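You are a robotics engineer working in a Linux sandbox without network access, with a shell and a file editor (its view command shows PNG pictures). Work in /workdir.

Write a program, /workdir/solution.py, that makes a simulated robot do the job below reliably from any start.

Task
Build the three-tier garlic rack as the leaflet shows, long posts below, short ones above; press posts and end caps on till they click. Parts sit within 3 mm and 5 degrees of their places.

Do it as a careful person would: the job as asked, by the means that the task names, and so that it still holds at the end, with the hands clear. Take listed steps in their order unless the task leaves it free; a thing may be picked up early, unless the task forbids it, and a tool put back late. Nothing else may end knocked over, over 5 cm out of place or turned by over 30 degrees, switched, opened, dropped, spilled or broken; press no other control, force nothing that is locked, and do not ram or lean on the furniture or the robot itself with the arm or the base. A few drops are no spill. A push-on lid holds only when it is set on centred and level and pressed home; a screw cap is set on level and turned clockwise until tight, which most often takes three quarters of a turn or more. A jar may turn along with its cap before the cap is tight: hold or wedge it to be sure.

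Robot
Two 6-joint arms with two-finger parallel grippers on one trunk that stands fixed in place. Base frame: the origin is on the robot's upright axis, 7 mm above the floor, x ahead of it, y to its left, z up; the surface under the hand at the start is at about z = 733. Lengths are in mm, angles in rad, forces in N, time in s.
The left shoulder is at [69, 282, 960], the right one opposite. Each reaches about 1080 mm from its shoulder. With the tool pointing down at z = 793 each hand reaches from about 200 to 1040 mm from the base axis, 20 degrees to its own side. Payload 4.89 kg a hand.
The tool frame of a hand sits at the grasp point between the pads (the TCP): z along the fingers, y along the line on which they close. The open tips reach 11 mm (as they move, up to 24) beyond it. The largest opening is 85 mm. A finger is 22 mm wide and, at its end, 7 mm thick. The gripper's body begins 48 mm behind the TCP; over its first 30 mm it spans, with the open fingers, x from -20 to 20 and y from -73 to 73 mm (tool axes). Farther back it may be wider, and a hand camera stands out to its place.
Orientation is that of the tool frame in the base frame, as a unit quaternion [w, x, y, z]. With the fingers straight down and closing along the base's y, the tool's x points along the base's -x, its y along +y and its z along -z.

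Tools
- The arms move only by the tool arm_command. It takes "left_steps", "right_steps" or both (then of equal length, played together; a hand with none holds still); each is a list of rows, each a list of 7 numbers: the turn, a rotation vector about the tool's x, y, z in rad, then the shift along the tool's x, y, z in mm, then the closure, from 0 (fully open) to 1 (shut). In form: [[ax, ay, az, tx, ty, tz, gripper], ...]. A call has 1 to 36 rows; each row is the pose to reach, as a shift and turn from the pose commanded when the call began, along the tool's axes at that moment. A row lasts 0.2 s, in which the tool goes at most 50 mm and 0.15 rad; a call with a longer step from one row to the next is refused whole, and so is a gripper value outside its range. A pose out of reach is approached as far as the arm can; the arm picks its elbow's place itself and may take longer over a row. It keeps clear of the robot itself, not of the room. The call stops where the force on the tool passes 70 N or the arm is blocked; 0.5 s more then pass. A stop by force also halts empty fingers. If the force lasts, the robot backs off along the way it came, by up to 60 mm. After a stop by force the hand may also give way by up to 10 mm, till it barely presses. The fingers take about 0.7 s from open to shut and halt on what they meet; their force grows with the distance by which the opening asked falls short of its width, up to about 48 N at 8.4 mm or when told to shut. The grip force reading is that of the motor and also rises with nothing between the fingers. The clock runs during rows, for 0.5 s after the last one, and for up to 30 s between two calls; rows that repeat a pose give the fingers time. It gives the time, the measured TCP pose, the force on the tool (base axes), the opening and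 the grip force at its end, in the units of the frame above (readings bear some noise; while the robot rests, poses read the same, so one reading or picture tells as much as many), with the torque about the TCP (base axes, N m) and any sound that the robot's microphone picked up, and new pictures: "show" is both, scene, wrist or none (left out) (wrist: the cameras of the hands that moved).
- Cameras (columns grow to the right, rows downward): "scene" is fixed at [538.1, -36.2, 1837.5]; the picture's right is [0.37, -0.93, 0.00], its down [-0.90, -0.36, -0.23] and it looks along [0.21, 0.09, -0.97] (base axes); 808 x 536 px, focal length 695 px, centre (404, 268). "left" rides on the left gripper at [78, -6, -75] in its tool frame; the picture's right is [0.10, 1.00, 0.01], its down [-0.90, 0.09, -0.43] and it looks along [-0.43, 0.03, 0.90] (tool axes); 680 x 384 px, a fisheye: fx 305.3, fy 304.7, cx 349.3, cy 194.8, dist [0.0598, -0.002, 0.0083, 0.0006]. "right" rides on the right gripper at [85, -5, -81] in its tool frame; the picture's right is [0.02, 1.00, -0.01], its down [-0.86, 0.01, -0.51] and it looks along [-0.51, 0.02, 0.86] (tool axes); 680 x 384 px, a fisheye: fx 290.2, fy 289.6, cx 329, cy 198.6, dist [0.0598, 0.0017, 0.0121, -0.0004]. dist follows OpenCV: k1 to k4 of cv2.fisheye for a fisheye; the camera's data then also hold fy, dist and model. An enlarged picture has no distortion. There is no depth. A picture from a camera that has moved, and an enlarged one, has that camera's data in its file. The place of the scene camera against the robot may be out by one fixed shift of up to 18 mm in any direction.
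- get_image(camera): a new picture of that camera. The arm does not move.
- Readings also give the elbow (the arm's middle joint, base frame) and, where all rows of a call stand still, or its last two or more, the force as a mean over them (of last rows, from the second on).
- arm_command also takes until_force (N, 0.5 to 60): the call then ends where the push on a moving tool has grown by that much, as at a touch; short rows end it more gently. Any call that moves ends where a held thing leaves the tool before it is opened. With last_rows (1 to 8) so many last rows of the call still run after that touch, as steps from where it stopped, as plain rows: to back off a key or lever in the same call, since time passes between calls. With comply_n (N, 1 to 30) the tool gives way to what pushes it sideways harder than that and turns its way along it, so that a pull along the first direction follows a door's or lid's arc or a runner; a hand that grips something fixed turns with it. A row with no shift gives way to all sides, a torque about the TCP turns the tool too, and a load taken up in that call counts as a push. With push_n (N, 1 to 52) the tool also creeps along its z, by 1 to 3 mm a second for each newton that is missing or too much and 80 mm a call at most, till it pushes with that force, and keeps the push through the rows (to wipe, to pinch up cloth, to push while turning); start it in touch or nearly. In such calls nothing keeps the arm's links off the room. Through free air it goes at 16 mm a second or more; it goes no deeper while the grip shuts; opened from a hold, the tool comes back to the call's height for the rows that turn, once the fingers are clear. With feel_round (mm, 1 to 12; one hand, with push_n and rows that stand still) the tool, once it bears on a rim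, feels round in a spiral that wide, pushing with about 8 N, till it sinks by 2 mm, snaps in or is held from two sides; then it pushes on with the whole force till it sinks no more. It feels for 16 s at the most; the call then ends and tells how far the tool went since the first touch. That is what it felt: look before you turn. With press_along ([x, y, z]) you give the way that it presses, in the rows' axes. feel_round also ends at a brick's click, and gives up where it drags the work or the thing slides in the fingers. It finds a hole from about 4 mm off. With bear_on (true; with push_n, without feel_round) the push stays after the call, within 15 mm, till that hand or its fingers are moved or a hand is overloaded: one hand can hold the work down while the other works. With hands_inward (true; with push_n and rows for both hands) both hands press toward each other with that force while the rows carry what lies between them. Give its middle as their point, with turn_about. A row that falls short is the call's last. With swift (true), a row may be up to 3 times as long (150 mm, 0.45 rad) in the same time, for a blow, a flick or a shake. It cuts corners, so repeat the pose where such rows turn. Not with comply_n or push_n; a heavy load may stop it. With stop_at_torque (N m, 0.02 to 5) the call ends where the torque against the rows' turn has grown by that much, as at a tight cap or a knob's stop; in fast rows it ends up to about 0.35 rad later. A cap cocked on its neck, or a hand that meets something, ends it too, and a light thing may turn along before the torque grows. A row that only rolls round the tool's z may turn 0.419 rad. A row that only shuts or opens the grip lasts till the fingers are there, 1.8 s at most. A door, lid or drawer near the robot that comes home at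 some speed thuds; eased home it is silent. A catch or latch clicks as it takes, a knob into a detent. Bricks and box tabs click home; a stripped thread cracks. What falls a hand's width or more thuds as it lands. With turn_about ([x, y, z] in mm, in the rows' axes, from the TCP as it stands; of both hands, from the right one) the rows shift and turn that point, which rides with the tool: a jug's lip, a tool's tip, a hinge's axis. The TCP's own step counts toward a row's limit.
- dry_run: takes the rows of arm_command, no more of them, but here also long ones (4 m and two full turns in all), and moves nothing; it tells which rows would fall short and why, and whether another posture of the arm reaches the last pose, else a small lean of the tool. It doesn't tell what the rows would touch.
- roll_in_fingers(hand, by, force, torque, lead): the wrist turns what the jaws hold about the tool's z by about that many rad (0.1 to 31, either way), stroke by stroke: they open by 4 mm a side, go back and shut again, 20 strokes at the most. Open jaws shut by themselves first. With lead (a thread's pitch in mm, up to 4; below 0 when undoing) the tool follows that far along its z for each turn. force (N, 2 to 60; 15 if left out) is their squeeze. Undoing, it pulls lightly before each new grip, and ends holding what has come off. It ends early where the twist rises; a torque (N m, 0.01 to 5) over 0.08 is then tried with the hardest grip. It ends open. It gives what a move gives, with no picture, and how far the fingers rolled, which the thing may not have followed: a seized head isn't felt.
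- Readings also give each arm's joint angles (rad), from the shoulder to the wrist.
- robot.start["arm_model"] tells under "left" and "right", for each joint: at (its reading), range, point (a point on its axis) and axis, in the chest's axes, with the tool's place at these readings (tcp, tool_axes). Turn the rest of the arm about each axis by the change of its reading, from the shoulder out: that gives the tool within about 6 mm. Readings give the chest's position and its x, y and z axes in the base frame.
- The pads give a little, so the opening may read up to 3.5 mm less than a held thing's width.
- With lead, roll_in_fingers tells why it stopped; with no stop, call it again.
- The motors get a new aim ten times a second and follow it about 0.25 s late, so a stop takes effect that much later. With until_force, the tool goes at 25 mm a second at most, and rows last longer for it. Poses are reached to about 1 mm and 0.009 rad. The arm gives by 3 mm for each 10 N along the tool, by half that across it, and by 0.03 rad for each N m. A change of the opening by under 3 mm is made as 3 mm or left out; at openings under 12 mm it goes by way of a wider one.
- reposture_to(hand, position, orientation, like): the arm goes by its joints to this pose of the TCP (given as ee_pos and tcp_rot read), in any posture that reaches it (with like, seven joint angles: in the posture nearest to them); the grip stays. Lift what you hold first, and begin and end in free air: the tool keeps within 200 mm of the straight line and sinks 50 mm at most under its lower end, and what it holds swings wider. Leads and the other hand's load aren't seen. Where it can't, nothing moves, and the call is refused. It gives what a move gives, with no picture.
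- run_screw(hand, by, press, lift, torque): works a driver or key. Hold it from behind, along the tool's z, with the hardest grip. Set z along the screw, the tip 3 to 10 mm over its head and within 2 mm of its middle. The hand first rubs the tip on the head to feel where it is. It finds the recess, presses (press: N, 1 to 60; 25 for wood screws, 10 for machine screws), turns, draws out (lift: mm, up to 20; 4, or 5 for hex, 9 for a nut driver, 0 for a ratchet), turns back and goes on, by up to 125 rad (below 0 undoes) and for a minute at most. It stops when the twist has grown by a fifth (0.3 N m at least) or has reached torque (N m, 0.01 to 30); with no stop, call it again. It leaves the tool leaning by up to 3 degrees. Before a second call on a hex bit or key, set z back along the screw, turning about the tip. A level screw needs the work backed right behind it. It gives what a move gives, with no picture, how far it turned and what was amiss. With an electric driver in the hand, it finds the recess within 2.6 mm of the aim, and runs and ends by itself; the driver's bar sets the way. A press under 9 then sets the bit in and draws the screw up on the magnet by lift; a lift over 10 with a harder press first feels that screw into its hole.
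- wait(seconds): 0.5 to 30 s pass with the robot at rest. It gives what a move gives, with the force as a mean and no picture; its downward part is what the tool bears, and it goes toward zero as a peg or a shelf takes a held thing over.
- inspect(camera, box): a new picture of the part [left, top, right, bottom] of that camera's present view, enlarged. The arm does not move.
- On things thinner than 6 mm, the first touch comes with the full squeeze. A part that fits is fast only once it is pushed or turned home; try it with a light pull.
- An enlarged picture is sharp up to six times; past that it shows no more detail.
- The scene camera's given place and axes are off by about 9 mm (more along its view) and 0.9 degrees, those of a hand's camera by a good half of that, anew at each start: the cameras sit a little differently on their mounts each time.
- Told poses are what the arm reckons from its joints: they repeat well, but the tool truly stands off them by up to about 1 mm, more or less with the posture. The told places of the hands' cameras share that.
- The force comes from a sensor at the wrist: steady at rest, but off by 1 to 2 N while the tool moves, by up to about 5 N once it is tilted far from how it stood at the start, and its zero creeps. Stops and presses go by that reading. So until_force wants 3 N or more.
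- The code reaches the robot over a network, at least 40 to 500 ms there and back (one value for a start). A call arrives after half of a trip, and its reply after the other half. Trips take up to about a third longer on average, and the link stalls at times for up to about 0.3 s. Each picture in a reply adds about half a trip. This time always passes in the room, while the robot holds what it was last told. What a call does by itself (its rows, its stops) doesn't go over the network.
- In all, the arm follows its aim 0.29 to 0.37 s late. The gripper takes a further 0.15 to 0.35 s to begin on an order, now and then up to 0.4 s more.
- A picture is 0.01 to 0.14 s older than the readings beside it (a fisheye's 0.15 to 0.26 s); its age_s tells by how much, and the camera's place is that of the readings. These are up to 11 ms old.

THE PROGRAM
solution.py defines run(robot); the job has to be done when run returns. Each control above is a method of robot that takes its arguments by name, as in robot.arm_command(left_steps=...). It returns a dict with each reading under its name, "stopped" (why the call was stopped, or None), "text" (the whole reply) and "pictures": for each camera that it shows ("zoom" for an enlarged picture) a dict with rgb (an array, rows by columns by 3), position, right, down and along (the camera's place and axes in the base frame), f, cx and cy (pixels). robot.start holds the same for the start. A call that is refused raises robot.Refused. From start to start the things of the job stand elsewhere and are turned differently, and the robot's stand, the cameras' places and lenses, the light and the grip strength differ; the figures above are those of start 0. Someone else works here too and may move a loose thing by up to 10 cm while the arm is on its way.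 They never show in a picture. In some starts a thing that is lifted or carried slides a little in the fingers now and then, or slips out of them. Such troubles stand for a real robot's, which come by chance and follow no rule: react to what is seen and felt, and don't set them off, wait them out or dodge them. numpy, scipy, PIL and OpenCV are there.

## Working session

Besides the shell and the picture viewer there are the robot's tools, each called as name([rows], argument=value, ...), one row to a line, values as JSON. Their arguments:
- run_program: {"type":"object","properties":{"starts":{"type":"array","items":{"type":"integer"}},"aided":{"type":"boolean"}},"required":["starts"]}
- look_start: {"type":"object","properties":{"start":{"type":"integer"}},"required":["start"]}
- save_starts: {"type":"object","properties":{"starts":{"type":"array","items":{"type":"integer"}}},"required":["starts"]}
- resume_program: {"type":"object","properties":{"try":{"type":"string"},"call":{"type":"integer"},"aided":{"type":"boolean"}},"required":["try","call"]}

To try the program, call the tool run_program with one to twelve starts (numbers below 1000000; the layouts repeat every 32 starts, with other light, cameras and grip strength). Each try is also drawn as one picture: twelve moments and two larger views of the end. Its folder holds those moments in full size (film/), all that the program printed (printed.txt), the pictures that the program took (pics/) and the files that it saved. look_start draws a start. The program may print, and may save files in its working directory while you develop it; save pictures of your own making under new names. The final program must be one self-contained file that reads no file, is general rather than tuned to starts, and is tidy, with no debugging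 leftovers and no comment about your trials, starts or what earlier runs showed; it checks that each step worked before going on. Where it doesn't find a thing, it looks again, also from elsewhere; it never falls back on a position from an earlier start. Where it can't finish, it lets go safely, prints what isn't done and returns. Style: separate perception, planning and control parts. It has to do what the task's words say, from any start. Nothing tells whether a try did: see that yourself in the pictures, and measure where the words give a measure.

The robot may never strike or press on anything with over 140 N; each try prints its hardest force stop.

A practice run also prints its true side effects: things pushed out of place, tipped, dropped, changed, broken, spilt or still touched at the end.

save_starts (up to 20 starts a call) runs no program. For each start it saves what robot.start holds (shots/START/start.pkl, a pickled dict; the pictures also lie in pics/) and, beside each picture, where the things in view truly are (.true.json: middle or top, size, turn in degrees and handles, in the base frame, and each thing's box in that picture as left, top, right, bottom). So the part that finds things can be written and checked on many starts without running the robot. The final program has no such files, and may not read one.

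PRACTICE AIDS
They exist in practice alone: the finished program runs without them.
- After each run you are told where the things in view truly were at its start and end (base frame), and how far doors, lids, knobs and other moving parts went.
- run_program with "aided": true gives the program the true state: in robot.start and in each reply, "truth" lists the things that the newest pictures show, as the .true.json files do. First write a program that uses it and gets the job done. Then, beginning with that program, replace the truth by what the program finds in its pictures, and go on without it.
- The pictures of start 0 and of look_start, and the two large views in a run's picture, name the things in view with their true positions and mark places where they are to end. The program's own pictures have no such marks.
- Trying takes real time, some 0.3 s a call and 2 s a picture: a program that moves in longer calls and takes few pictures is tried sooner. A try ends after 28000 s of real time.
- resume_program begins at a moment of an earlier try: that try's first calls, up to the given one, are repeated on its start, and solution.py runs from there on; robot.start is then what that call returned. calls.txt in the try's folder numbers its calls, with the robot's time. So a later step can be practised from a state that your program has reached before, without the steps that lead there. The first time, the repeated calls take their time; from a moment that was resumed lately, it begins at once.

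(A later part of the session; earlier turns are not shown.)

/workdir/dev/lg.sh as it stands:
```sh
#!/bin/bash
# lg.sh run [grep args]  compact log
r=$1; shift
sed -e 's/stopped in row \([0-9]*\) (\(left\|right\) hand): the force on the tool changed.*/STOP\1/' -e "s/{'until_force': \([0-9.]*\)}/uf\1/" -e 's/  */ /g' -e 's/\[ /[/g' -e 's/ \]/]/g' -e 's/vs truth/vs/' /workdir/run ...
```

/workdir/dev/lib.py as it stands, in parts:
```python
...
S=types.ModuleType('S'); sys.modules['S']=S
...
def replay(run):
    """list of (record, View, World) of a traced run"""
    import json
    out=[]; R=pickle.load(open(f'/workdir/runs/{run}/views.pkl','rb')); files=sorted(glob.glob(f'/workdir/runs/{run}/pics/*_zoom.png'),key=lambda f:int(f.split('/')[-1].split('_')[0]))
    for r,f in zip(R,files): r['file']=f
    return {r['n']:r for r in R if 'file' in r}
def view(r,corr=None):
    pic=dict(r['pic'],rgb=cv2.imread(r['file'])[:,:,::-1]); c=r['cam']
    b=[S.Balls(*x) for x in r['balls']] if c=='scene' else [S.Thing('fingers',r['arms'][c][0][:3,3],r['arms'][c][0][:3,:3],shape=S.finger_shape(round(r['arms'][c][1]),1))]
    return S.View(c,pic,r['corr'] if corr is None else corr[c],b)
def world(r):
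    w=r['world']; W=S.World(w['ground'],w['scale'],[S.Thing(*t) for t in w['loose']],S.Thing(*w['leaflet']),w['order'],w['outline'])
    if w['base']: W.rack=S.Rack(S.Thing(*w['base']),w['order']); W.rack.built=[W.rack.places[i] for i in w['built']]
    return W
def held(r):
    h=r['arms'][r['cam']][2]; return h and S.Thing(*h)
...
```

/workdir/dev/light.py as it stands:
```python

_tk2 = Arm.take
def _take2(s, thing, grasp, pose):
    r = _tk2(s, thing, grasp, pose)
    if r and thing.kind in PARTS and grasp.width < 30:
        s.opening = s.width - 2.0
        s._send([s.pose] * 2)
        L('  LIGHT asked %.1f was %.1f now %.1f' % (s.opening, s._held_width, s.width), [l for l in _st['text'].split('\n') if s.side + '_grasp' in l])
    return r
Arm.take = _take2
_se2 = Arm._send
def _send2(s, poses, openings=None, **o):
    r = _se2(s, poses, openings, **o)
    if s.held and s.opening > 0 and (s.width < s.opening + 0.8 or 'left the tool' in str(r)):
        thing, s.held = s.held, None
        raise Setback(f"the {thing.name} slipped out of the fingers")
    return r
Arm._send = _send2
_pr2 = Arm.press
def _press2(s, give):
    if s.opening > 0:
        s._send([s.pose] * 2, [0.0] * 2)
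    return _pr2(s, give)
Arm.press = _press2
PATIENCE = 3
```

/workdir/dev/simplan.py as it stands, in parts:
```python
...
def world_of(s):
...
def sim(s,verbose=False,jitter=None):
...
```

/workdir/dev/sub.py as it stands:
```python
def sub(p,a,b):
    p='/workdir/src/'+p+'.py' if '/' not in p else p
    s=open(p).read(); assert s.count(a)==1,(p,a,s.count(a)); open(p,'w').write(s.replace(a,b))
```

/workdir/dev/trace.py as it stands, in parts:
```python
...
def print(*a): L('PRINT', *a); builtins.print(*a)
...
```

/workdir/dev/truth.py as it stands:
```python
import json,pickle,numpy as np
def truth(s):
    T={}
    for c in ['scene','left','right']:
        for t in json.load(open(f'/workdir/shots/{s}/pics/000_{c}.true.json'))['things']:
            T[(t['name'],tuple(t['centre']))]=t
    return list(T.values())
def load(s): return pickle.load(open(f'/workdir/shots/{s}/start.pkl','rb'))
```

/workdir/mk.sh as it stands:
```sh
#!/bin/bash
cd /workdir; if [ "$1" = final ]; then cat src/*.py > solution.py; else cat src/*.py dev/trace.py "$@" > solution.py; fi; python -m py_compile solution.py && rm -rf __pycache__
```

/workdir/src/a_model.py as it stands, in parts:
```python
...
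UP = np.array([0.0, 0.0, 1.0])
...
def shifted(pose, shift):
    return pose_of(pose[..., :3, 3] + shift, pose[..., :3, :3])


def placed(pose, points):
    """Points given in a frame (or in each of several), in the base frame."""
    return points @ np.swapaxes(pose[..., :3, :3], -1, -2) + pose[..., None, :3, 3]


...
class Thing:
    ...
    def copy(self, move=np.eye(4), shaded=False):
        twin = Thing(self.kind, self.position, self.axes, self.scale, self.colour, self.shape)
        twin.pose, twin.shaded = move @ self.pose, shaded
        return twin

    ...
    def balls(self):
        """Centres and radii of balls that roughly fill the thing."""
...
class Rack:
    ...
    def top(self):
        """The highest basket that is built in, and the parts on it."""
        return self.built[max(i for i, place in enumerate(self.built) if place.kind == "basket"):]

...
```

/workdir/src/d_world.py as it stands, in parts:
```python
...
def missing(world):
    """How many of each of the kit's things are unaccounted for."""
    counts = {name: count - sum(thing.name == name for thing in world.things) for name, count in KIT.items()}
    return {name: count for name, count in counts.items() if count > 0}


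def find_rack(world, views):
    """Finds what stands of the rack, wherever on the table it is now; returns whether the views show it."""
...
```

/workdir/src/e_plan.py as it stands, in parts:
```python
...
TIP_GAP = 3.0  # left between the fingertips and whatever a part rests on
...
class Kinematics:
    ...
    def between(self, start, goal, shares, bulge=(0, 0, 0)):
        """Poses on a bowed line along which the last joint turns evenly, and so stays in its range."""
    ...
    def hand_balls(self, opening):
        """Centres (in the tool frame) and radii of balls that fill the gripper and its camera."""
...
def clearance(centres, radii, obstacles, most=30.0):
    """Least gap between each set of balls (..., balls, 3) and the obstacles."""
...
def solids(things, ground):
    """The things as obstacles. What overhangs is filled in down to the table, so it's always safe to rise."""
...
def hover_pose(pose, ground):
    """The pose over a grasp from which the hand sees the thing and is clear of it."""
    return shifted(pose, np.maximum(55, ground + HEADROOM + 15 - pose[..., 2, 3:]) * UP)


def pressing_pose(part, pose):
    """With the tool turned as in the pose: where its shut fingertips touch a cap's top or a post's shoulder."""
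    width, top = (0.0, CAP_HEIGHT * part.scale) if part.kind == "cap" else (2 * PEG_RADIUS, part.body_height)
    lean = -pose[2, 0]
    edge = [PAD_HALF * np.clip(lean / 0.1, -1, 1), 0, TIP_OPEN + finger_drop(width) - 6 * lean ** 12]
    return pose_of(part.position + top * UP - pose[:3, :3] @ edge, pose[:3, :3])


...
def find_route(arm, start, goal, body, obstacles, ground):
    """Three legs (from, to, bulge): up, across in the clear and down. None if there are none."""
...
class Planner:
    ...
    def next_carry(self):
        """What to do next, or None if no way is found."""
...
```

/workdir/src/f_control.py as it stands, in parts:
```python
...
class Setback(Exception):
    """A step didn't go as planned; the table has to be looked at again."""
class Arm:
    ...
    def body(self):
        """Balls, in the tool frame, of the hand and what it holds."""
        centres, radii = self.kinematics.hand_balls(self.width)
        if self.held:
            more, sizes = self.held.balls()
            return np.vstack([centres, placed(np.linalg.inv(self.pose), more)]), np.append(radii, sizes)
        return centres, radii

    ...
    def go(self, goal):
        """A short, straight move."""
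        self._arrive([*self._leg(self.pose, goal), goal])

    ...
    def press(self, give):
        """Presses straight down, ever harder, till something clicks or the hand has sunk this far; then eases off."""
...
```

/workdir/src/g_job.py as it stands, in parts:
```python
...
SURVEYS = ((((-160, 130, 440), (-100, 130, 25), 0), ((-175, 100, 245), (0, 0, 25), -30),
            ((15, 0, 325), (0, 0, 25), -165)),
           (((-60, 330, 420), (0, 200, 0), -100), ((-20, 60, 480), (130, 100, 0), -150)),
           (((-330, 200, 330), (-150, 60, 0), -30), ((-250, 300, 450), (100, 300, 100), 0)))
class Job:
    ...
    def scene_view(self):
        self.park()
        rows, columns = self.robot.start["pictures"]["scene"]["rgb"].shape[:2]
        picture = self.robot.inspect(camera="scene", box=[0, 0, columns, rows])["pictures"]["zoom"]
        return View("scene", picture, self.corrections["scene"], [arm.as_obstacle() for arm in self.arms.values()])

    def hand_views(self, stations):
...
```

```bash
cd /workdir && W=190 dev/lg.sh 025_start150 "" | grep -v -E "nudge|TEXT" | cut -c1-190 | head -60; W=190 dev/lg.sh 025_start260 -B6 -A4 "PRINT Looking" | grep -v -E "nudge|TEXT" | cut -c1-190 | head -30
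```

```text
[17 54] stock 4s 7 missing {} new 
[17 54] first world 8s (np.float64(745.1), np.float64(179.7), ['green', 'red', 'yellow'], {}) {'scene': array([4.94, -11.37, 7.66, 0. , 0.01, -0.]), 'left': array([4.35, 0.6 , -0.22, -0.01, 
[17 54] g [897.5 -18.5 769.9] 0.99 | y [964.2 -441.6 769.9] 1.00 | r [760.6 331.1 769.9] 0.98 | l [666. 138.9 790.4] 0.79 | l [716.4 91.4 790.4] 0.75 | l [744. 142.7 790.4] 0.69 | l [762. -1
[17 54] CARRY right long post [762. -190. 790.] -> [990. -49. 785.] seat lean 30/30 camz -0.5 cost 0.3
[19 72] refit long post True d [-1.4 0. -0.] tilt [-0. -0. 0.] gap 1.4 sup [0.94 0.96] vs [-1.4 0. 1.4] tilt 0
[20 76] cmd r uf6.0 [758.1, -189.8, 815.8] F [-1.4, 1.0, 0.5] w 35.3 
[22 80] LIGHT asked 17.4 was 19.4 now 19.4 ['right_grasp_force: 73.0']
[23 81] cmd r {} [758.0, -189.8, 835.7] F [-0.8, 0.5, 0.0] w 19.4 stopped in row 2 (right hand): the held thing left the tool; the commanded pose is now the measured one
[23 81] ARRIVE the long post slipped out of the fingers from [758.1 -189.9 815.9] goal [987.65 -49.53 888.43] [0.47 0.18 -0.87] at [758. -189.8 835.7] slack 31 roll -0.11 19
[23 81] PRINT Looking again: the long post slipped out of the fingers.
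[24 83] cmd r {} [737.4, -214.3, 905.4] F [-0.5, 1.1, 0.3] w 17.1 stopped in row 6 (right hand): the held thing left the tool; the commanded pose is now the measured one
[24 83] ARRIVE the right hand didn't get there (stopped in row 6 (right hand): the held thing left the tool; the commanded pose is now the measured one) from [758. -189.8 835.7] goal [480. -
[24 83] PRINT Looking again: the right hand didn't get there (stopped in row 6 (right hand): the held thing left the tool; the commanded pose is now the measured one).
[40 132] rack True d [-0. 0.2 -0.] rot [-2. 4. 0.] sup [0.84 6.71] vs [0.4 -0.3 0.9] tilt 0
[40 132] refit long post False d [0. 0. 0.] tilt [0. 0. 0.] gap 0.0 sup [0.06 6.83] vs [89.1 -80. 41.6] tilt 0
[40 132] refit long post False d [0. 0. 0.] tilt [0. 0. 0.] gap 0.0 sup [0.06 6.02] vs [131.6 141.6 77.6] tilt 90
[40 132] refit long post False d [0. 0. 0.] tilt [0. 0. 0.] gap 0.0 sup [0.04 5.64] vs [273.8 -140.5 41.6] tilt 0
[40 132] refit long post False d [0. 0. 0.] tilt [0. 0. 0.] gap 0.0 sup [0.04 6.13] vs [154.3 -64.1 41.6] tilt 0
[40 132] stock 11s 7 missing {'long post': 1} new []
[51 183] rack True d [0. 0.1 0.] rot [-1. 2. 0.] sup [0.85 10.7] vs [0.5 -0.2 0.9] tilt 0
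[51 183] refit long post False d [0. 0. 0.] tilt [0. 0. 0.] gap 0.0 sup [0.05 10.81] vs [89.2 -80. 41.6] tilt 0
[51 183] refit long post False d [0. 0. 0.] tilt [0. 0. 0.] gap 0.0 sup [0.06 9.74] vs [131.6 141.7 77.6] tilt 90
[51 183] refit long post False d [0. 0. 0.] tilt [0. 0. 0.] gap 0.0 sup [0.05 9.39] vs [273.8 -140.4 41.6] tilt 0
[51 183] refit long post False d [0. 0. 0.] tilt [0. 0. 0.] gap 0.0 sup [0.05 10.12] vs [154.4 -64.1 41.6] tilt 0
[51 183] stock 22s 11 missing {'long post': 1} new []
[61 237] rack True d [-0. 0. -0.] rot [-0. 1. -0.] sup [0.86 14.05] vs [0.5 -0.2 0.8] tilt 0
[61 237] refit long post False d [0. 0. 0.] tilt [0. 0. 0.] gap 0.0 sup [0.06 13.43] vs [89.2 -79.9 41.6] tilt 0
[61 237] refit long post False d [0. 0. 0.] tilt [0. 0. 0.] gap 0.0 sup [0.06 12.74] vs [131.6 141.7 77.6] tilt 90
[61 237] refit long post False d [0. 0. 0.] tilt [0. 0. 0.] gap 0.0 sup [0.05 13.39] vs [273.8 -140.4 41.6] tilt 0
[61 237] refit long post False d [0. 0. 0.] tilt [0. 0. 0.] gap 0.0 sup [0.05 12.34] vs [154.4 -64. 41.6] tilt 0
[61 237] stock 24s 15 missing {} new [('long post', array([765., -257., 755.]), array([0.41, -0.91, 0.]))]
[61 237] CARRY right long post [765. -257. 755.] -> [990. -48. 785.] seat lean 40/50 camz -0.8 cost 0.2
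[63 270] refit long post True d [-0.5 -1. -0.] tilt [7. 3. 0.] gap 1.2 sup [0.93 1.] vs [-0.7 -0.7 1.7] tilt 90
[64 276] cmd r uf6.0 [777.3, -286.1, 773.6] F [0.3, 0.1, 0.7] w 35.7 
[66 280] LIGHT asked 17.4 was 19.4 now 19.4 ['right_grasp_force: 18.4']
[68 288] held long post d [0.7 0.6 0.3] tilt [-2. -8. -0.] sup [0.94 0.72] vs [-1.6 0.6 0.2] tilt 1
[69 288] rack True d [-0.6 0.1 -0.8] rot [1. 2. 0.] sup [1. 0.3] vs [-0.1 -0.1 0.] tilt 0
[69 288] aim [970. -45.25 860.55] w 19.4
[71 293] cmd r uf6.0 [969.9, -45.2, 875.8] F [-1.7, 0.3, -0.6] w 19.4 
[72 295] cmd r uf6.0 [969.8, -44.7, 862.0] F [-1.6, 0.4, 1.3] w 19.4 STOP7
[73 297] PRESS grip
[75 300] cmd r {} [969.4, -44.9, 860.3] F [-2.7, 1.0, 25.6] w 19.4 snap 
[78 305] CARRY right long post [744. 143. 790.] -> [896. -115. 784.] seat lean 10/10 camz -0.2 cost 0.0
[80 310] refit long post True d [-0.8 0.2 -0.] tilt [-0. -0. 0.] gap 0.8 sup [0.88 0.92] vs [-0.5 -0.1 1.4] tilt 0
[81 315] cmd r uf6.0 [743.0, 143.1, 816.9] F [-0.4, -0.1, 0.4] w 35.3 
[83 319] LIGHT asked 17.4 was 19.4 now 19.4 ['right_grasp_force: 58.1']
[84 320] cmd r {} [742.8, 142.9, 852.2] F [-0.4, 0.4, 0.3] w 19.4 stopped in row 2 (right hand): the held thing left the tool; the commanded pose is now the measured one
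[84 320] ARRIVE the long post slipped out of the fingers from [743. 143.1 817.] goal [895.2 -115.27 888.11] [0.17 0.02 -0.98] at [742.8 142.9 852.2] slack 63 roll 0.10 20
[84 320] PRINT Looking again: the long post slipped out of the fingers.
[85 322] cmd r {} [742.8, 143.2, 891.2] F [-0.7, -0.1, 0.1] w 17.9 stopped in row 4 (right hand): the held thing left the tool; the commanded pose is now the measured one
[85 322] ARRIVE the right hand didn't get there (stopped in row 4 (right hand): the held thing left the tool; the commanded pose is now the measured one) from [742.8 142.9 852.2] goal [480. 
[85 322] PRINT Looking again: the right hand didn't get there (stopped in row 4 (right hand): the held thing left the tool; the commanded pose is now the measured one).
[102 374] rack True d [0.8 -0.2 0.9] rot [0. 1. 5.] sup [0.87 6.33] vs [-0.4 -0.2 0.9] tilt 0
[102 374] refit long post False d [0. 0. 0.] tilt [0. 0. 0.] gap 0.0 sup [0.05 6.81] vs [89.2 -80.5 41.6] tilt 0
[102 374] refit long post False d [0. 0. 0.] tilt [0. 0. 0.] gap 0.0 sup [0.05 6.08] vs [-92.7 -67.4 0.6] tilt 0
[102 374] refit long post False d [0. 0. 0.] tilt [0. 0. 0.] gap 0.0 sup [0.03 6.15] vs [-92. 126.9 0.6] tilt 0
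[102 374] stock 5s 7 missing {} new [('long post', array([744., 143., 790.]), array([0., 0., 1.]))]
[102 374] CARRY right long post [744. 143. 790.] -> [897. -115. 785.] seat lean 10/10 camz -0.2 cost 0.0
[104 387] refit long post True d [-0.7 -0.1 -0.] tilt [-0. 0. 0.] gap 0.7 sup [0.93 0.91] vs [-0.6 -1. 1.4] tilt 0
[105 392] cmd r uf6.0 [742.4, 142.2, 816.2] F [-0.2, 0.7, 0.1] w 35.7 
[189 397] cmd r uf6.0 [951.7, -40.6, 1062.0] F [0.8, 0.4, 0.8] w 22.0 
[190 398] cmd r uf6.0 [950.7, -41.2, 1047.2] F [1.0, -0.1, 0.6] w 22.0 snap STOP6
[192 401] CARRY left cap [843. 103. 757.] -> [931. 80. 1019.] seat lean 30/30 camz -0.5 cost 0.4
[195 414] refit cap True d [0.4 -0.4 0.] tilt [-0. -0. 0.] gap 0.6 sup [0.72 1.] vs [-0.1 -0.1 -1.5] tilt 0
[196 420] cmd l uf6.0 [837.6, 108.6, 775.6] F [-1.3, -0.8, 0.7] w 36.5 
[198 423] take failed: widths [36.5, 0.0, 38.0] wanted 22.1
[198 423] PRINT Looking again: the fingers didn't close on the cap.
[214 471] rack True d [0.7 1. 0.6] rot [-3. -6. 3.] sup [0.82 3.03] vs [1. -0.1 0.1] tilt 0
[214 471] refit cap False d [0. 0. 0.] tilt [0. 0. 0.] gap 0.0 sup [0.02 3.68] vs [-55.1 -63.1 -1.5] tilt 0
[214 471] refit cap False d [0. 0. 0.] tilt [0. 0. 0.] gap 0.0 sup [0.06 1.62] vs [-26.6 118.3 -0.3] tilt 0
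[214 471] refit cap False d [0. 0. 0.] tilt [0. 0. 0.] gap 0.0 sup [0.15 1.66] vs [-186.9 80.7 -0.3] tilt 0
--
[219 492] refit cap True d [0.5 -0.6 0.] tilt [0. -0. 0.] gap 0.8 sup [0.77 1.] vs [0.6 0.2 -1.5] tilt 0
[220 498] cmd l uf6.0 [891.5, 168.7, 775.0] F [-1.8, 0.3, 1.0] w 38.0 
[222 501] LIGHT asked 20.0 was 22.0 now 22.0 ['left_grasp_force: 25.0']
[223 504] cmd l {} [922.1, 86.4, 1079.3] F [-1.5, 0.4, -0.1] w 20.3 thud stopped in row 13 (left hand): the held thing left the tool; the commanded pose is now the measured one
[223 504] ARRIVE the cap slipped out of the fingers from [891.5 168.7 774.9] goal [923.27 83.73 1080.48] [0.48 -0.14 -0.87] at [922.1 86.4 1079.3] slack 55 roll 0.07 16
[223 504] PRINT Looking again: the cap slipped out of the fingers.
[239 552] rack True d [-0.1 -0. -0.2] rot [-0. -1. -0.] sup [0.81 2.99] vs [0.9 -0.2 -0.] tilt 0
[239 552] refit cap False d [0. 0. 0.] tilt [0. 0. 0.] gap 0.0 sup [0.06 1.68] vs [-26.7 118.2 -0.5] tilt 0
[239 552] refit cap False d [0. 0. 0.] tilt [0. 0. 0.] gap 0.0 sup [0.11 1.61] vs [-187. 80.7 -0.5] tilt 0
[239 552] refit cap False d [0. 0. 0.] tilt [0. 0. 0.] gap 0.0 sup [0.13 1.64] vs [-159.5 -36.6 -0.5] tilt 0
```

View /workdir/runs/025_start14/film.png

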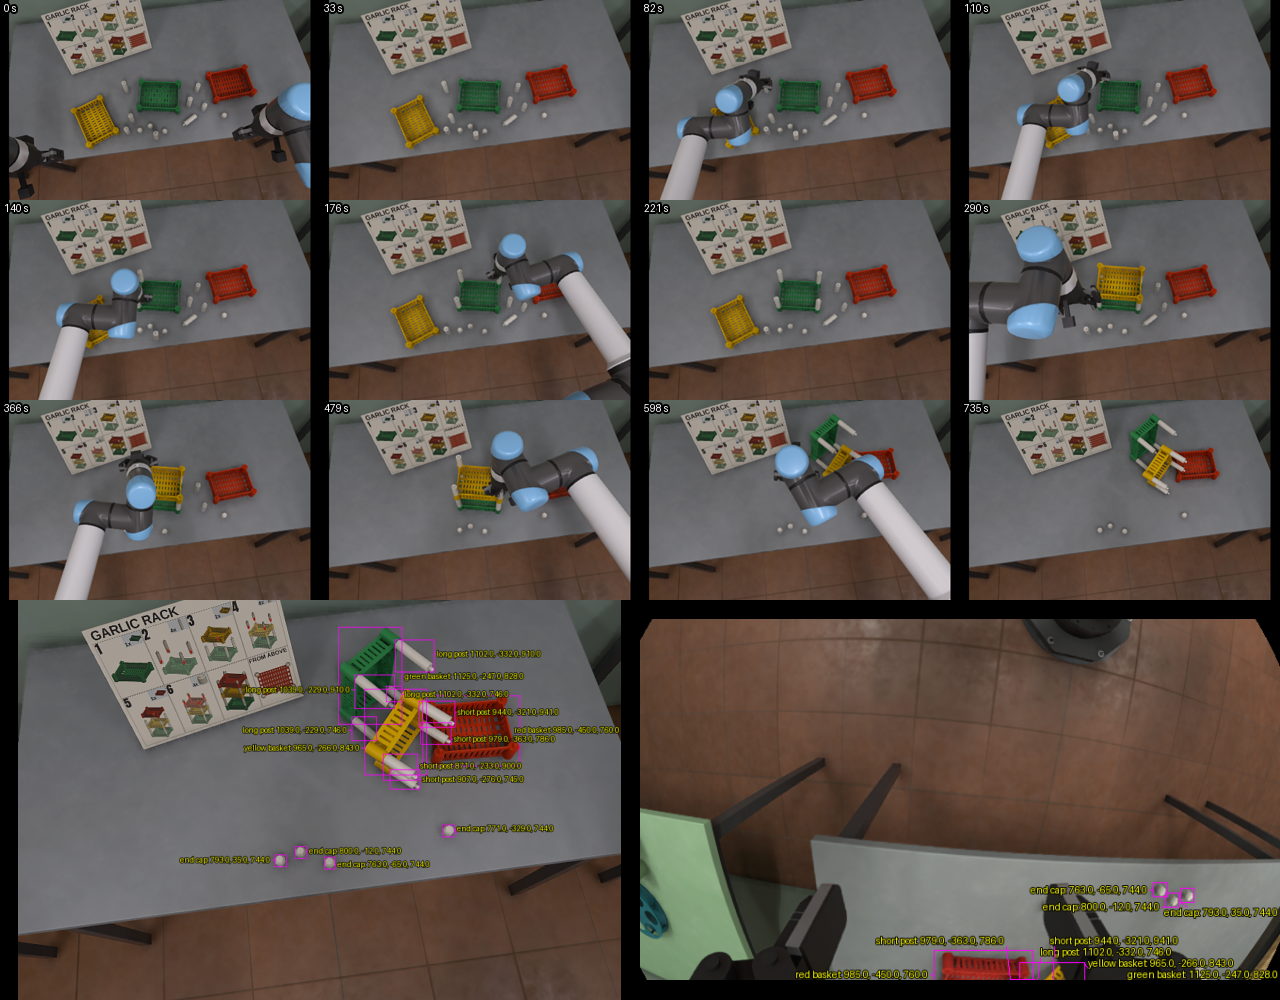

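```bash
cd /workdir; cat dev/lib.py; ls dev; sed -n 1,40p dev/mkstuck.py
```

```text
import sys,types,glob,pickle,numpy as np,cv2,time
np.set_printoptions(suppress=True,linewidth=200,precision=3)
S=types.ModuleType('S'); sys.modules['S']=S
for f in sorted(glob.glob('/workdir/src/*.py')): exec(compile(open(f).read(),f,'exec'),S.__dict__)
def draw(view,things,k=1,others=None):
    im=np.clip(view.rgb[:,:,::-1],0,255).astype(np.uint8).copy()
    im=cv2.resize(im,None,fx=k,fy=k,interpolation=cv2.INTER_CUBIC)
    for t in things:
        o=S.Outline(t,view,things if others is None else others)
        if len(o)<3: continue
        near=max(1,.5*o.zoom); off,d=o.offsets(near+1)
        for p,a,b in zip(o.pixels,off,d):
            cv2.circle(im,tuple(int(round(x)) for x in ((p+.5)*k-.5)*16),16,(255,255,0) if abs(a)<near and b>.15 else (255,0,255),-1,cv2.LINE_AA,4)
    return im
def from_truth(T):
    s=[t for t in T if 'basket' in t['name']][0]['size'][0]/188; out=[]
    for t in T:
        c=np.array(t['centre']); n=t['name']; z=t['foot_top_z'][0]
        if 'basket' in n: out.append(S.Thing('basket',[*c[:2],z],S.yawed(np.radians(t['yaw'])),s,n.split()[0]))
        elif n!='leaflet' and t['tilt']<30: out.append(S.Thing(n.replace('end ',''),[*c[:2],z],None,s))
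    return out
def views_of(d):
    V=[]
    for x in d['data']:
        b=[]; c=x['cam']; st=x['state']
        if c!='scene':
            q=st[c+'_tcp_rot']; b=[S.Thing('fingers',st[c+'_ee_pos'],S.Rotation.from_quat([*q[1:],q[0]]).as_matrix(),shape=S.finger_shape(round(st[c+'_grip_width']),2))]
        V.append(S.View(c,x['pic'],np.zeros(6),b))
    return V
def replay(run):
    """list of (record, View, World) of a traced run"""
    import json
    out=[]; R=pickle.load(open(f'/workdir/runs/{run}/views.pkl','rb')); files=sorted(glob.glob(f'/workdir/runs/{run}/pics/*_zoom.png'),key=lambda f:int(f.split('/')[-1].split('_')[0]))
    for r,f in zip(R,files): r['file']=f
    return {r['n']:r for r in R if 'file' in r}
def view(r,corr=None):
    pic=dict(r['pic'],rgb=cv2.imread(r['file'])[:,:,::-1]); c=r['cam']
    b=[S.Balls(*x) for x in r['balls']] if c=='scene' else [S.Thing('fingers',r['arms'][c][0][:3,3],r['arms'][c][0][:3,:3],shape=S.finger_shape(round(r['arms'][c][1]),1))]
    return S.View(c,pic,r['corr'] if corr is None else corr[c],b)
def world(r):
    w=r['world']; W=S.World(w['ground'],w['scale'],[S.Thing(*t) for t in w['loose']],S.Thing(*w['leaflet']),w['order'],w['outline'])
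    if w['base']: W.rack=S.Rack(S.Thing(*w['base']),w['order']); W.rack.built=[W.rack.places[i] for i in w['built']]
    return W
def held(r):
    h=r['arms'][r['cam']][2]; return h and S.Thing(*h)
def tile(ims,cols,w,out='/workdir/dev/t.jpg',labels=None):
    cells=[]
    for i,im in enumerate(ims):
        k=w/max(im.shape[:2]); im=cv2.resize(im,None,fx=k,fy=k,interpolation=cv2.INTER_AREA); c=np.zeros((w,w,3),np.uint8); c[:im.shape[0],:im.shape[1]]=im[:w,:w]
        if labels: cv2.putText(c,str(labels[i]),(4,16),0,.55,(0,255,255),1,cv2.LINE_AA)
        cells.append(c)
    while len(cells)%cols: cells.append(0*cells[0])
    cv2.imwrite(out,np.vstack([np.hstack(cells[i:i+cols]) for i in range(0,len(cells),cols)]))
base.py
cases
dims.py
drops.py
e1.py
e2.py
exp.py
finish.py
lay.png
lay.py
lg.sh
lib.py
light.py
m0.jpg
m12.jpg
m18.jpg
m24.jpg
m30.jpg
m6.jpg
mc.py
mc.txt
mc12.py
mkstuck.py
mont.py
o1.txt
o2.txt
over.py
par.sh
simplan.py
sp.txt
stuck.py
sub.py
sum.py
t.jpg
t0.jpg
t1.py
t2.py
t236.py
t28.jpg
t3.py
t4.py
t5.jpg
t5.py
t6.py
t7.py
t8.py
tf.py
tile.py
tp.py
trace.py
troute.py
truth.py
tshade.py
from simplan import *
for run in sys.argv[1:]:
    s=int(run.split('start')[1]); R=replay(run); w=world(R[list(R)[-1]]); arms=world_of(s%32)[1]
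    pickle.dump((w,arms),open(f'/workdir/dev/cases/stuck_{s}.pkl','wb'))
```

```bash
cd /workdir/dev && cat simplan.py | cut -c1-220; grep ARRIVE ../runs/025_start14/log.txt | cut -c150-400; cat > t14.py <<'E'
from simplan import *
R=replay('025_start14'); r=R[234]; w=world(r); arms=world_of(14)[1]; k=arms['right']
start,width,_=r['arms']['right']; print(start,width)
r2=R[min(n for n in R if n>235)]; w2=world(r2)
P=S.Planner(arms,w2); c=P.next_carry(); goal=S.hover_pose(c.pick,w2.ground); print(goal)
obs=S.solids(w2.things,w2.ground)
route=S.find_route(k,start,goal,k.hand_balls(85),obs,w2.ground)
for a,b,bu in route:
    print(a[:3,3],b[:3,3],bu)
    poses=k.between(a,b,np.linspace(0,1,30),bu)
    for o in (85,55,26):
        print(o,S.clearance(*k.balls(poses,*k.hand_balls(o)),obs).round())
E
python t14.py
```

```text
from lib import *
from truth import *
import sys
def world_of(s):
    T=truth(s); d=load(s); things=from_truth(T); sc=things[0].scale; z=things[0].position[2]
    v=S.View('scene',d['pictures']['scene'],np.zeros(6))
    B=[t for t in things if t.kind=='basket']
    bb=[b.copy() for b in B]; a=S.Adjustment(bb,[v],np.full(7,1e-5),calibrate=True); a.spread[a.slots['world']]=1e-5; a.run(55).run(5)
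    for t in T:
        if t['name']!='leaflet' and t['tilt']>30:
            c=[S.lying_part(t['name'],t['centre'],h,z,sc) for h in np.radians(np.arange(0,360,7.5))]
            sco=[S.Outline(p,v).best_shift(2)[1] for p in c]; things.append(c[int(np.argmax(sco))])
    sheet,order=S.read_leaflet(v,z,B)
    pts=np.vstack([t.balls()[0][:,:2] for t in things])
    w=S.World(z,sc,things,sheet,order,S.ConvexHull(pts).equations)
    arms={}
    for a in S.SIDES:
        p=d['pictures'][a]; q=d[a+'_tcp_rot']; tool=S.pose_of(d[a+'_ee_pos'],S.Rotation.from_quat([*q[1:],q[0]]).as_matrix())
        arms[a]=S.Kinematics(d['arm_model'][a],np.array(d['chest position']),np.linalg.inv(tool)@S.pose_of(p['position'],np.column_stack([p['right'],p['down'],p['along']])))
    return w,arms
def sim(s,verbose=False,jitter=None):
    w,arms=world_of(s); P=S.Planner(arms,w); t0=time.time()
    w.rack=P.choose_site(); g=[t for t in w.loose if t.colour==w.order[0]][0]; t1=time.time()
    out=['%d site %s->%s'%(s,g.position[:2].round(),w.rack.base.position[:2].round())]
    if np.allclose(g.pose,w.rack.base.pose): w.loose.remove(g); w.rack.built.append(w.rack.base)
    at={a:S.park_pose(arms[a],np.array([500,0,1800.])) for a in arms}; last=None; n=0
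    while w.rack.open_places() and n<40:
        if jitter: jitter(w,n)
        c=P.next_carry(); n+=1
        if not c: out.append('STUCK '+w.rack.open_places()[0].name); break
        k=arms[c.side]; seat=c.goal in w.rack.places; flag=''
        if last and last!=c.side:
            if not S.find_route(arms[last],at[last],S.park_pose(arms[last],np.array([500,0,1800.])),arms[last].hand_balls(36),S.solids(w.things,w.ground),w.ground): flag+='!P'
            at[last]=S.park_pose(arms[last],np.array([500,0,1800.]))
        if not S.find_route(k,at[c.side],c.pick,k.hand_balls(c.grasp.opening),S.solids(w.things,w.ground),w.ground): flag+='!A'
        w.loose.remove(c.thing); hb=k.hand_balls(c.grasp.width); tb=c.thing.balls()
        body=np.vstack([hb[0],S.placed(np.linalg.inv(c.pick),tb[0])]),np.append(hb[1],tb[1])
        if not S.find_route(k,c.pick,c.place,body,S.solids(w.things,w.ground),w.ground): flag+='!C'
        (w.rack.built if seat else w.loose).append(c.goal); at[c.side]=c.place; last=c.side
        out.append('%s%s%s%d/%.1f%s'%('' if seat else '*',c.thing.name[0],c.side[0].upper(),round(np.degrees(np.arccos(min(1,-c.place[2,2])))),c.cost,flag))
    print(' '.join(out),'n=%d t=%.0f+%.0f'%(n,t1-t0,time.time()-t1),flush=True)
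if __name__=='__main__':
    for s in map(int,sys.argv[1:]): sim(s)
red one) from [887.1 -71.6 991.5] goal [ 922.93 -424.52  864.26] [ 0.01  0.34 -0.94] at [ 932.3 -407.5  870.4] slack 49 roll -1.82 21
[[  0.918  -0.255   0.302 887.1  ]
 [ -0.242  -0.967  -0.079 -71.6  ]
 [  0.313  -0.001  -0.95  991.5  ]
 [  0.      0.      0.      1.   ]] 85.0
[[  -0.025   -1.       0.009  922.933]
 [  -0.939    0.026    0.342 -424.524]
 [  -0.342    0.      -0.94   864.256]
 [   0.       0.       0.       1.   ]]
[887.1 -71.6 991.5] [887.1 -71.6 991.5] [0. 0. 0.]
85 [30. 30. 30. 30. 30. 30. 30. 30. 30. 30. 30. 30. 30. 30. 30. 30. 30. 30. 30. 30. 30. 30. 30. 30. 30. 30. 30. 30. 30. 30.]
55 [30. 30. 30. 30. 30. 30. 30. 30. 30. 30. 30. 30. 30. 30. 30. 30. 30. 30. 30. 30. 30. 30. 30. 30. 30. 30. 30. 30. 30. 30.]
26 [30. 30. 30. 30. 30. 30. 30. 30. 30. 30. 30. 30. 30. 30. 30. 30. 30. 30. 30. 30. 30. 30. 30. 30. 30. 30. 30. 30. 30. 30.]
[887.1 -71.6 991.5] [ 922.933 -424.524  864.256] [59.693  6.061  0.   ]
85 [30. 30. 30. 30. 30. 23. 18. 18. 21. 28. 25. 19. 19. 20. 26. 30. 30. 30. 30. 30. 30. 30. 30. 30. 30. 30. 30. 30. 30. 30.]
55 [30. 30. 30. 30. 30. 20. 10.  4.  5. 11. 12.  5.  4. 10. 20. 30. 30. 30. 30. 30. 30. 30. 30. 30. 30. 30. 30. 30. 30. 30.]
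26 [30. 30. 30. 30. 30. 25. 12.  0. -9. -4. -2. -7. -4.  8. 20. 30. 30. 30. 30. 30. 30. 30. 30. 30. 30. 30. 30. 30. 30. 30.]
[ 922.933 -424.524  864.256] [ 922.933 -424.524  864.256] [0. 0. 0.]
85 [30. 30. 30. 30. 30. 30. 30. 30. 30. 30. 30. 30. 30. 30. 30. 30. 30. 30. 30. 30. 30. 30. 30. 30. 30. 30. 30. 30. 30. 30.]
55 [30. 30. 30. 30. 30. 30. 30. 30. 30. 30. 30. 30. 30. 30. 30. 30. 30. 30. 30. 30. 30. 30. 30. 30. 30. 30. 30. 30. 30. 30.]
26 [30. 30. 30. 30. 30. 30. 30. 30. 30. 30. 30. 30. 30. 30. 30. 30. 30. 30. 30. 30. 30. 30. 30. 30. 30. 30. 30. 30. 30. 30.]
```

```bash
cd /workdir/dev && python - <<'E'
from sub import sub
sub('f_control','''    def body(self):
        """Balls, in the tool frame, of the hand and what it holds."""
        centres, radii = self.kinematics.hand_balls(self.width)
        if self.held:
            more, sizes = self.held.balls()
            return np.vstack([centres, placed(np.linalg.inv(self.pose), more)]), np.append(radii, sizes)
        return centres, radii
''','''    def body(self, openings=()):
        """Balls, in the tool frame, of the hand as it is and at other openings, and of what it holds."""
        parts = [self.kinematics.hand_balls(opening) for opening in (self.width, *openings)]
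        if self.held:
            centres, radii = self.held.balls()
            parts.append((placed(np.linalg.inv(self.pose), centres), radii))
        return tuple(map(np.concatenate, zip(*parts)))
''')
sub('f_control','''        """Goes up, across and down to the goal; the fingers take the new opening once they are up."""
        route = find_route(self.kinematics, self.pose, goal, self.body(), obstacles, ground)
''','''        """Goes up, across and down to the goal.

        The fingers take the new opening once they are up, so nothing may pass between them either.
        """
        swept = () if self.held else np.linspace(0, max(self.width, opening or 0), 4)
        route = find_route(self.kinematics, self.pose, goal, self.body(swept), obstacles, ground)
''')
E
cd ..; W=170 dev/lg.sh 023_start275 -B36 -A1 "PRINT Looking" | cut -c1-150
```

```text
[161 354] nudge [-1.2 -0.3 -7.2] [807.5 -241.3 957.] F [-1.7 -0.2 28.] w 18.8
[162 355] nudge [1.2 0.3 14.7] [807.8 -241.3 957.1] F [-0.4 -0.5 2.7] w 18.8
[164 358] CARRY right yellow basket [792. -632. 764.] -> [901. -200. 967.] seat lean 0/0 camz 0.0 cost 0.0
[166 364] refit yellow basket True d [-0.4 0.7 0.] tilt [-0. 0. 0.] gap 0.9 sup [1. 0.85] vs [-0.7 -0.7 -0.5] tilt 0
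[167 369] cmd r uf6.0 [752.7, -584.9, 770.5] F [0.0, -0.5, 0.5] w 25.6 
[170 376] held yellow basket d [0.2 -0. 0.2] tilt [0. 0. -0.] sup [0.97 0.22] vs [-0.5 -1.3 0.1] tilt 0
[171 376] rack True d [-0.5 0.2 0.1] rot [-0. 1. -0.] sup [0.99 0.46] vs [-0.5 -1. -0.2] tilt 0
[171 376] aim [848.31 -170.16 999.8] w 4.0
[173 382] cmd r uf6.0 [847.7, -170.1, 1015.2] F [-0.4, -0.1, -0.7] w 4.0 
[174 384] cmd r uf6.0 [848.0, -170.3, 999.9] F [-0.4, 0.4, 0.2] w 4.0 STOP6
[177 387] refit yellow basket True d [-0.2 0.3 0.1] tilt [-0. 1. -0.] gap 0.7 sup [0.99 0.66] vs [-0.7 -0.6 -0.] tilt 0
[177 387] CARRY right cap [767. -275. 748.] -> [993. -159. 1009.] seat lean 30/30 camz -0.5 cost 0.4
[179 393] refit cap True d [-0.1 -0.4 0.] tilt [0. 0. 0.] gap 0.4 sup [0.84 1.] vs [-0.8 -1.2 -0.] tilt 0
[180 398] cmd r uf6.0 [758.7, -275.1, 767.0] F [-0.6, 0.6, 0.7] w 38.0 
[183 406] held cap d [-0.3 -0.3 0.4] tilt [1. 0. 0.] sup [1. 0.68] vs [-0.9 -1.2 -0.7] tilt 0
[184 406] rack True d [-0.1 -0.2 0.3] rot [-1. 2. 2.] sup [1. 0.37] vs [-0.6 -1.1 0.2] tilt 0
[184 406] aim [985.66 -160.5 1037.33] w 21.2
[186 410] cmd r uf6.0 [985.5, -160.4, 1051.4] F [-0.3, 0.5, 0.9] w 21.2 
[187 412] cmd r uf6.0 [986.6, -160.0, 1039.1] F [-0.9, 0.0, 1.7] w 21.2 STOP6
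[187 412] PRESS grip
[188 413] nudge [-0. -0. -8.7] [986.1 -160.1 1038.7] F [0.1 0.6 13.6] w 21.2
[189 415] nudge [1. 0.4 -8.8] [986.3 -159.8 1038.2] F [-1.5 -0.5 24.] w 21.2
[190 416] nudge [0. -0.4 -9.] [986.1 -160. 1036.5] F [-0.7 0.5 34.8] w 20.8
[191 418] nudge [-1. 0.1 23.9] [986.6 -160. 1037.4] F [-0.4 0.4 3.6] w 20.8
[195 424] PRESS tips
[196 426] nudge [-0. -0. -9.] [991.8 -158.1 1057.1] F [0.7 0.2 8.5] w 0.0
[197 427] nudge [0.7 -1. -11.2] [991.8 -158.8 1056.7] F [0.1 2.2 22.3] w 0.0
[198 429] nudge [0.4 0.7 -9.9] [991.4 -158.8 1056.3] F [0.8 0.9 35.4] w 0.0
[199 430] cmd r {} [991.9, -158.7, 1055.0] F [-0.9, 0.5, 46.4] w 0.0 snap 
[199 430] nudge [1.2 0. -8.4] [991.9 -158.7 1055.] F [-0.9 0.5 46.4] w 0.0
[200 432] nudge [-2.3 0.3 32.4] [992.5 -158.5 1056.] F [-0.7 0.6 3.5] w 0.0
[202 435] CARRY right cap [766. -83. 748.] -> [889. -99. 1009.] seat lean 20/20 camz -0.3 cost 0.2
[204 440] refit cap True d [0.3 -1. 0.] tilt [0. 0. 0.] gap 1.1 sup [0.85 1.] vs [0.4 -1.7 -0.] tilt 0
[205 446] cmd r uf6.0 [761.2, -85.9, 767.2] F [-0.2, 0.5, 0.9] w 38.0 
[208 452] held cap d [-0.4 -0.1 0.4] tilt [1. 0. -0.] sup [0.97 0.69] vs [-0.3 -0.8 0.1] tilt 0
[209 452] rack False d [0. 0. 0.] rot [0. 0. 0.] sup [0.02 0.45] vs [-3.6 7.9 0.2] tilt 0
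[209 452] PRINT Looking again: the rack isn't where it was.
[210 456] cmd r {} [760.8, -84.4, 797.1] F [-0.5, 0.3, 0.7] w 0.0 stopped in row 15 (right hand): the held thing left the tool; the commanded pose is 
```

```bash
cd /workdir/dev && python - <<'E'
from sub import sub
sub('g_job','''                arm.press(give=9)
''','''                arm.press(give=9)
                arm.go(shifted(arm.pose, TIP_GAP * UP))
''')
sub('g_job','pressing_pose(part, touch), 3 * UP)','pressing_pose(part, touch), TIP_GAP * UP)')
sub('g_job','''        views = [self.scene_view()]
        for stations in SURVEYS:
            views += self.hand_views(stations)
            found =''','''        views = [self.scene_view()]
        find_rack(self.world, views)  # before the hands go near it
        for stations in SURVEYS:
            views += self.hand_views(stations)
            found =''')
sub('g_job','''        raise Setback("no way is found to go on")
''','''        raise Setback(f"not found: {', '.join(missing(world))}" if missing(world) else "no way is found to go on")
''')
sub('g_job','''        return [*(f"a {place.name} isn't on" for place in rack.places if place not in rack.built),
                *(f"a {place.name} didn't click" for place in self.unclicked)]
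''','''        faults = Counter(f"{place.name} not on" for place in rack.places if place not in rack.built)
        faults += Counter(f"{place.name} without a click" for place in self.unclicked)
        return [f"{count} x {fault}" for fault, count in faults.items()]
''')
sub('a_model','from contextlib import suppress\n','from collections import Counter\nfrom contextlib import suppress\n')
E
cat > t15.py <<'E'
from lib import *
import glob,os
for d in sorted(glob.glob('/workdir/runs/02[1235]_*')):
    run=os.path.basename(d)
    if 'Looking' not in open(d+'/printed.txt').read(): continue
    R=replay(run)
    for n,r in R.items():
        if r['cam']=='scene' and r['world'] and r['world']['built']:
            w=world(r); t0=w.rack.top()[0].copy(); tt=time.time(); f=S.find_rack(w,[view(r)]); t=w.rack.top()[0]
            T=[x for x in r['truth'] if t.name in x['name']]
            print(run,n,f,len(w.rack.built),'before',T and (t0.middle-T[0]['centre']).round(1),'after',T and (t.middle-T[0]['centre']).round(1),'%.1fs'%(time.time()-tt))
E
python t15.py | awk '!s[$1]++ || s[$1]<4'
```

```text
022_start256 140 True 10 before [-0.6  0.6  0.8] after [0.1 0.4 1.1] 0.2s
022_start260 56 True 3 before [-0.8 -0.7 -0.8] after [-0.2 -0.5 -0.5] 0.1s
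022_start260 240 True 14 before [-0.   0.5 -0.4] after [-0.1  0.3  0.3] 0.2s
022_start260 279 True 14 before [-0.1  0.3 -0.2] after [-0.1  0.3  0.4] 0.1s
022_start261 162 True 10 before [-1.   0.2  0.4] after [-0.5  0.1  1. ] 0.2s
022_start264 141 True 10 before [-1.1 -0.4  1.9] after [-0.8 -0.2  2.3] 0.2s
022_start364 86 True 4 before [-0.2  0.4 -0.1] after [ 0.2  0.2 -0.1] 0.1s
023_start275 212 True 12 before [-3.6  7.9  0.2] after [ 0.  -0.6  0.2] 0.2s
025_start14 121 True 5 before [-0.1  4.9  0.8] after [-0.3  0.9  1.5] 0.1s
025_start14 220 True 10 before [-1.1  0.3  0.9] after [-0.6  0.4  1.6] 0.2s
025_start14 237 False 10 before [-43.6 182.5  45.1] after [-43.6 182.5  45.1] 0.7s
025_start149 26 True 1 before [ 0.4 -0.1  0.4] after [ 0.6 -0.4  0. ] 0.1s
025_start149 82 True 3 before [0.4 0.5 0.7] after [ 0.3 -0.4  0.7] 0.1s
025_start149 145 True 5 before [ 0.2 -1.   0.3] after [-0.6 -0.1  1.3] 0.1s
025_start150 26 True 1 before [ 0.5 -0.5  0.9] after [ 0.9 -1.   0.7] 0.1s
025_start150 87 True 2 before [-1.1 -0.1  0. ] after [ 0.2 -1.1  0.6] 0.1s
025_start260 200 True 12 before [ 0.2 -1.1 -0.5] after [ 0.9 -0.4 -0.3] 0.1s
025_start260 225 True 12 before [ 1.  -0.1  0.1] after [ 0.9 -0.4 -0.1] 0.1s
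025_start30 188 True 9 before [-0.8  0.5 -1. ] after [-0.2 -0.  -0.9] 0.1s
```

```bash
cd /workdir/dev && python - <<'E'
s=open('simplan.py').read()
s=s.replace("arms[last].hand_balls(36)","swept(arms[last],36)").replace("k.hand_balls(c.grasp.opening)","swept(k,max(36,c.grasp.opening))").replace("def sim(","def swept(k,o): return tuple(map(np.concatenate,zip(*[k.hand_balls(x) for x in np.linspace(0,o,4)])))\ndef sim(")
open('simplan.py','w').write(s)
E
cat par.sh; time ./par.sh simplan.py > sp.txt 2>&1; wc -l sp.txt; grep -E "!|STUCK|Error" sp.txt | cut -c1-200; cd ..; ./mk.sh
```

```text
#!/bin/bash
# usage: par.sh script  -> runs layouts 0..31 on two cores
export OMP_NUM_THREADS=1 OPENBLAS_NUM_THREADS=1
python $1 $(seq 0 15) > o1.txt 2>&1 &
python $1 $(seq 16 31) > o2.txt 2>&1
wait; cat o1.txt o2.txt
32 sp.txt
real	1m50.190s
user	3m34.915s
sys	0m2.029s
```

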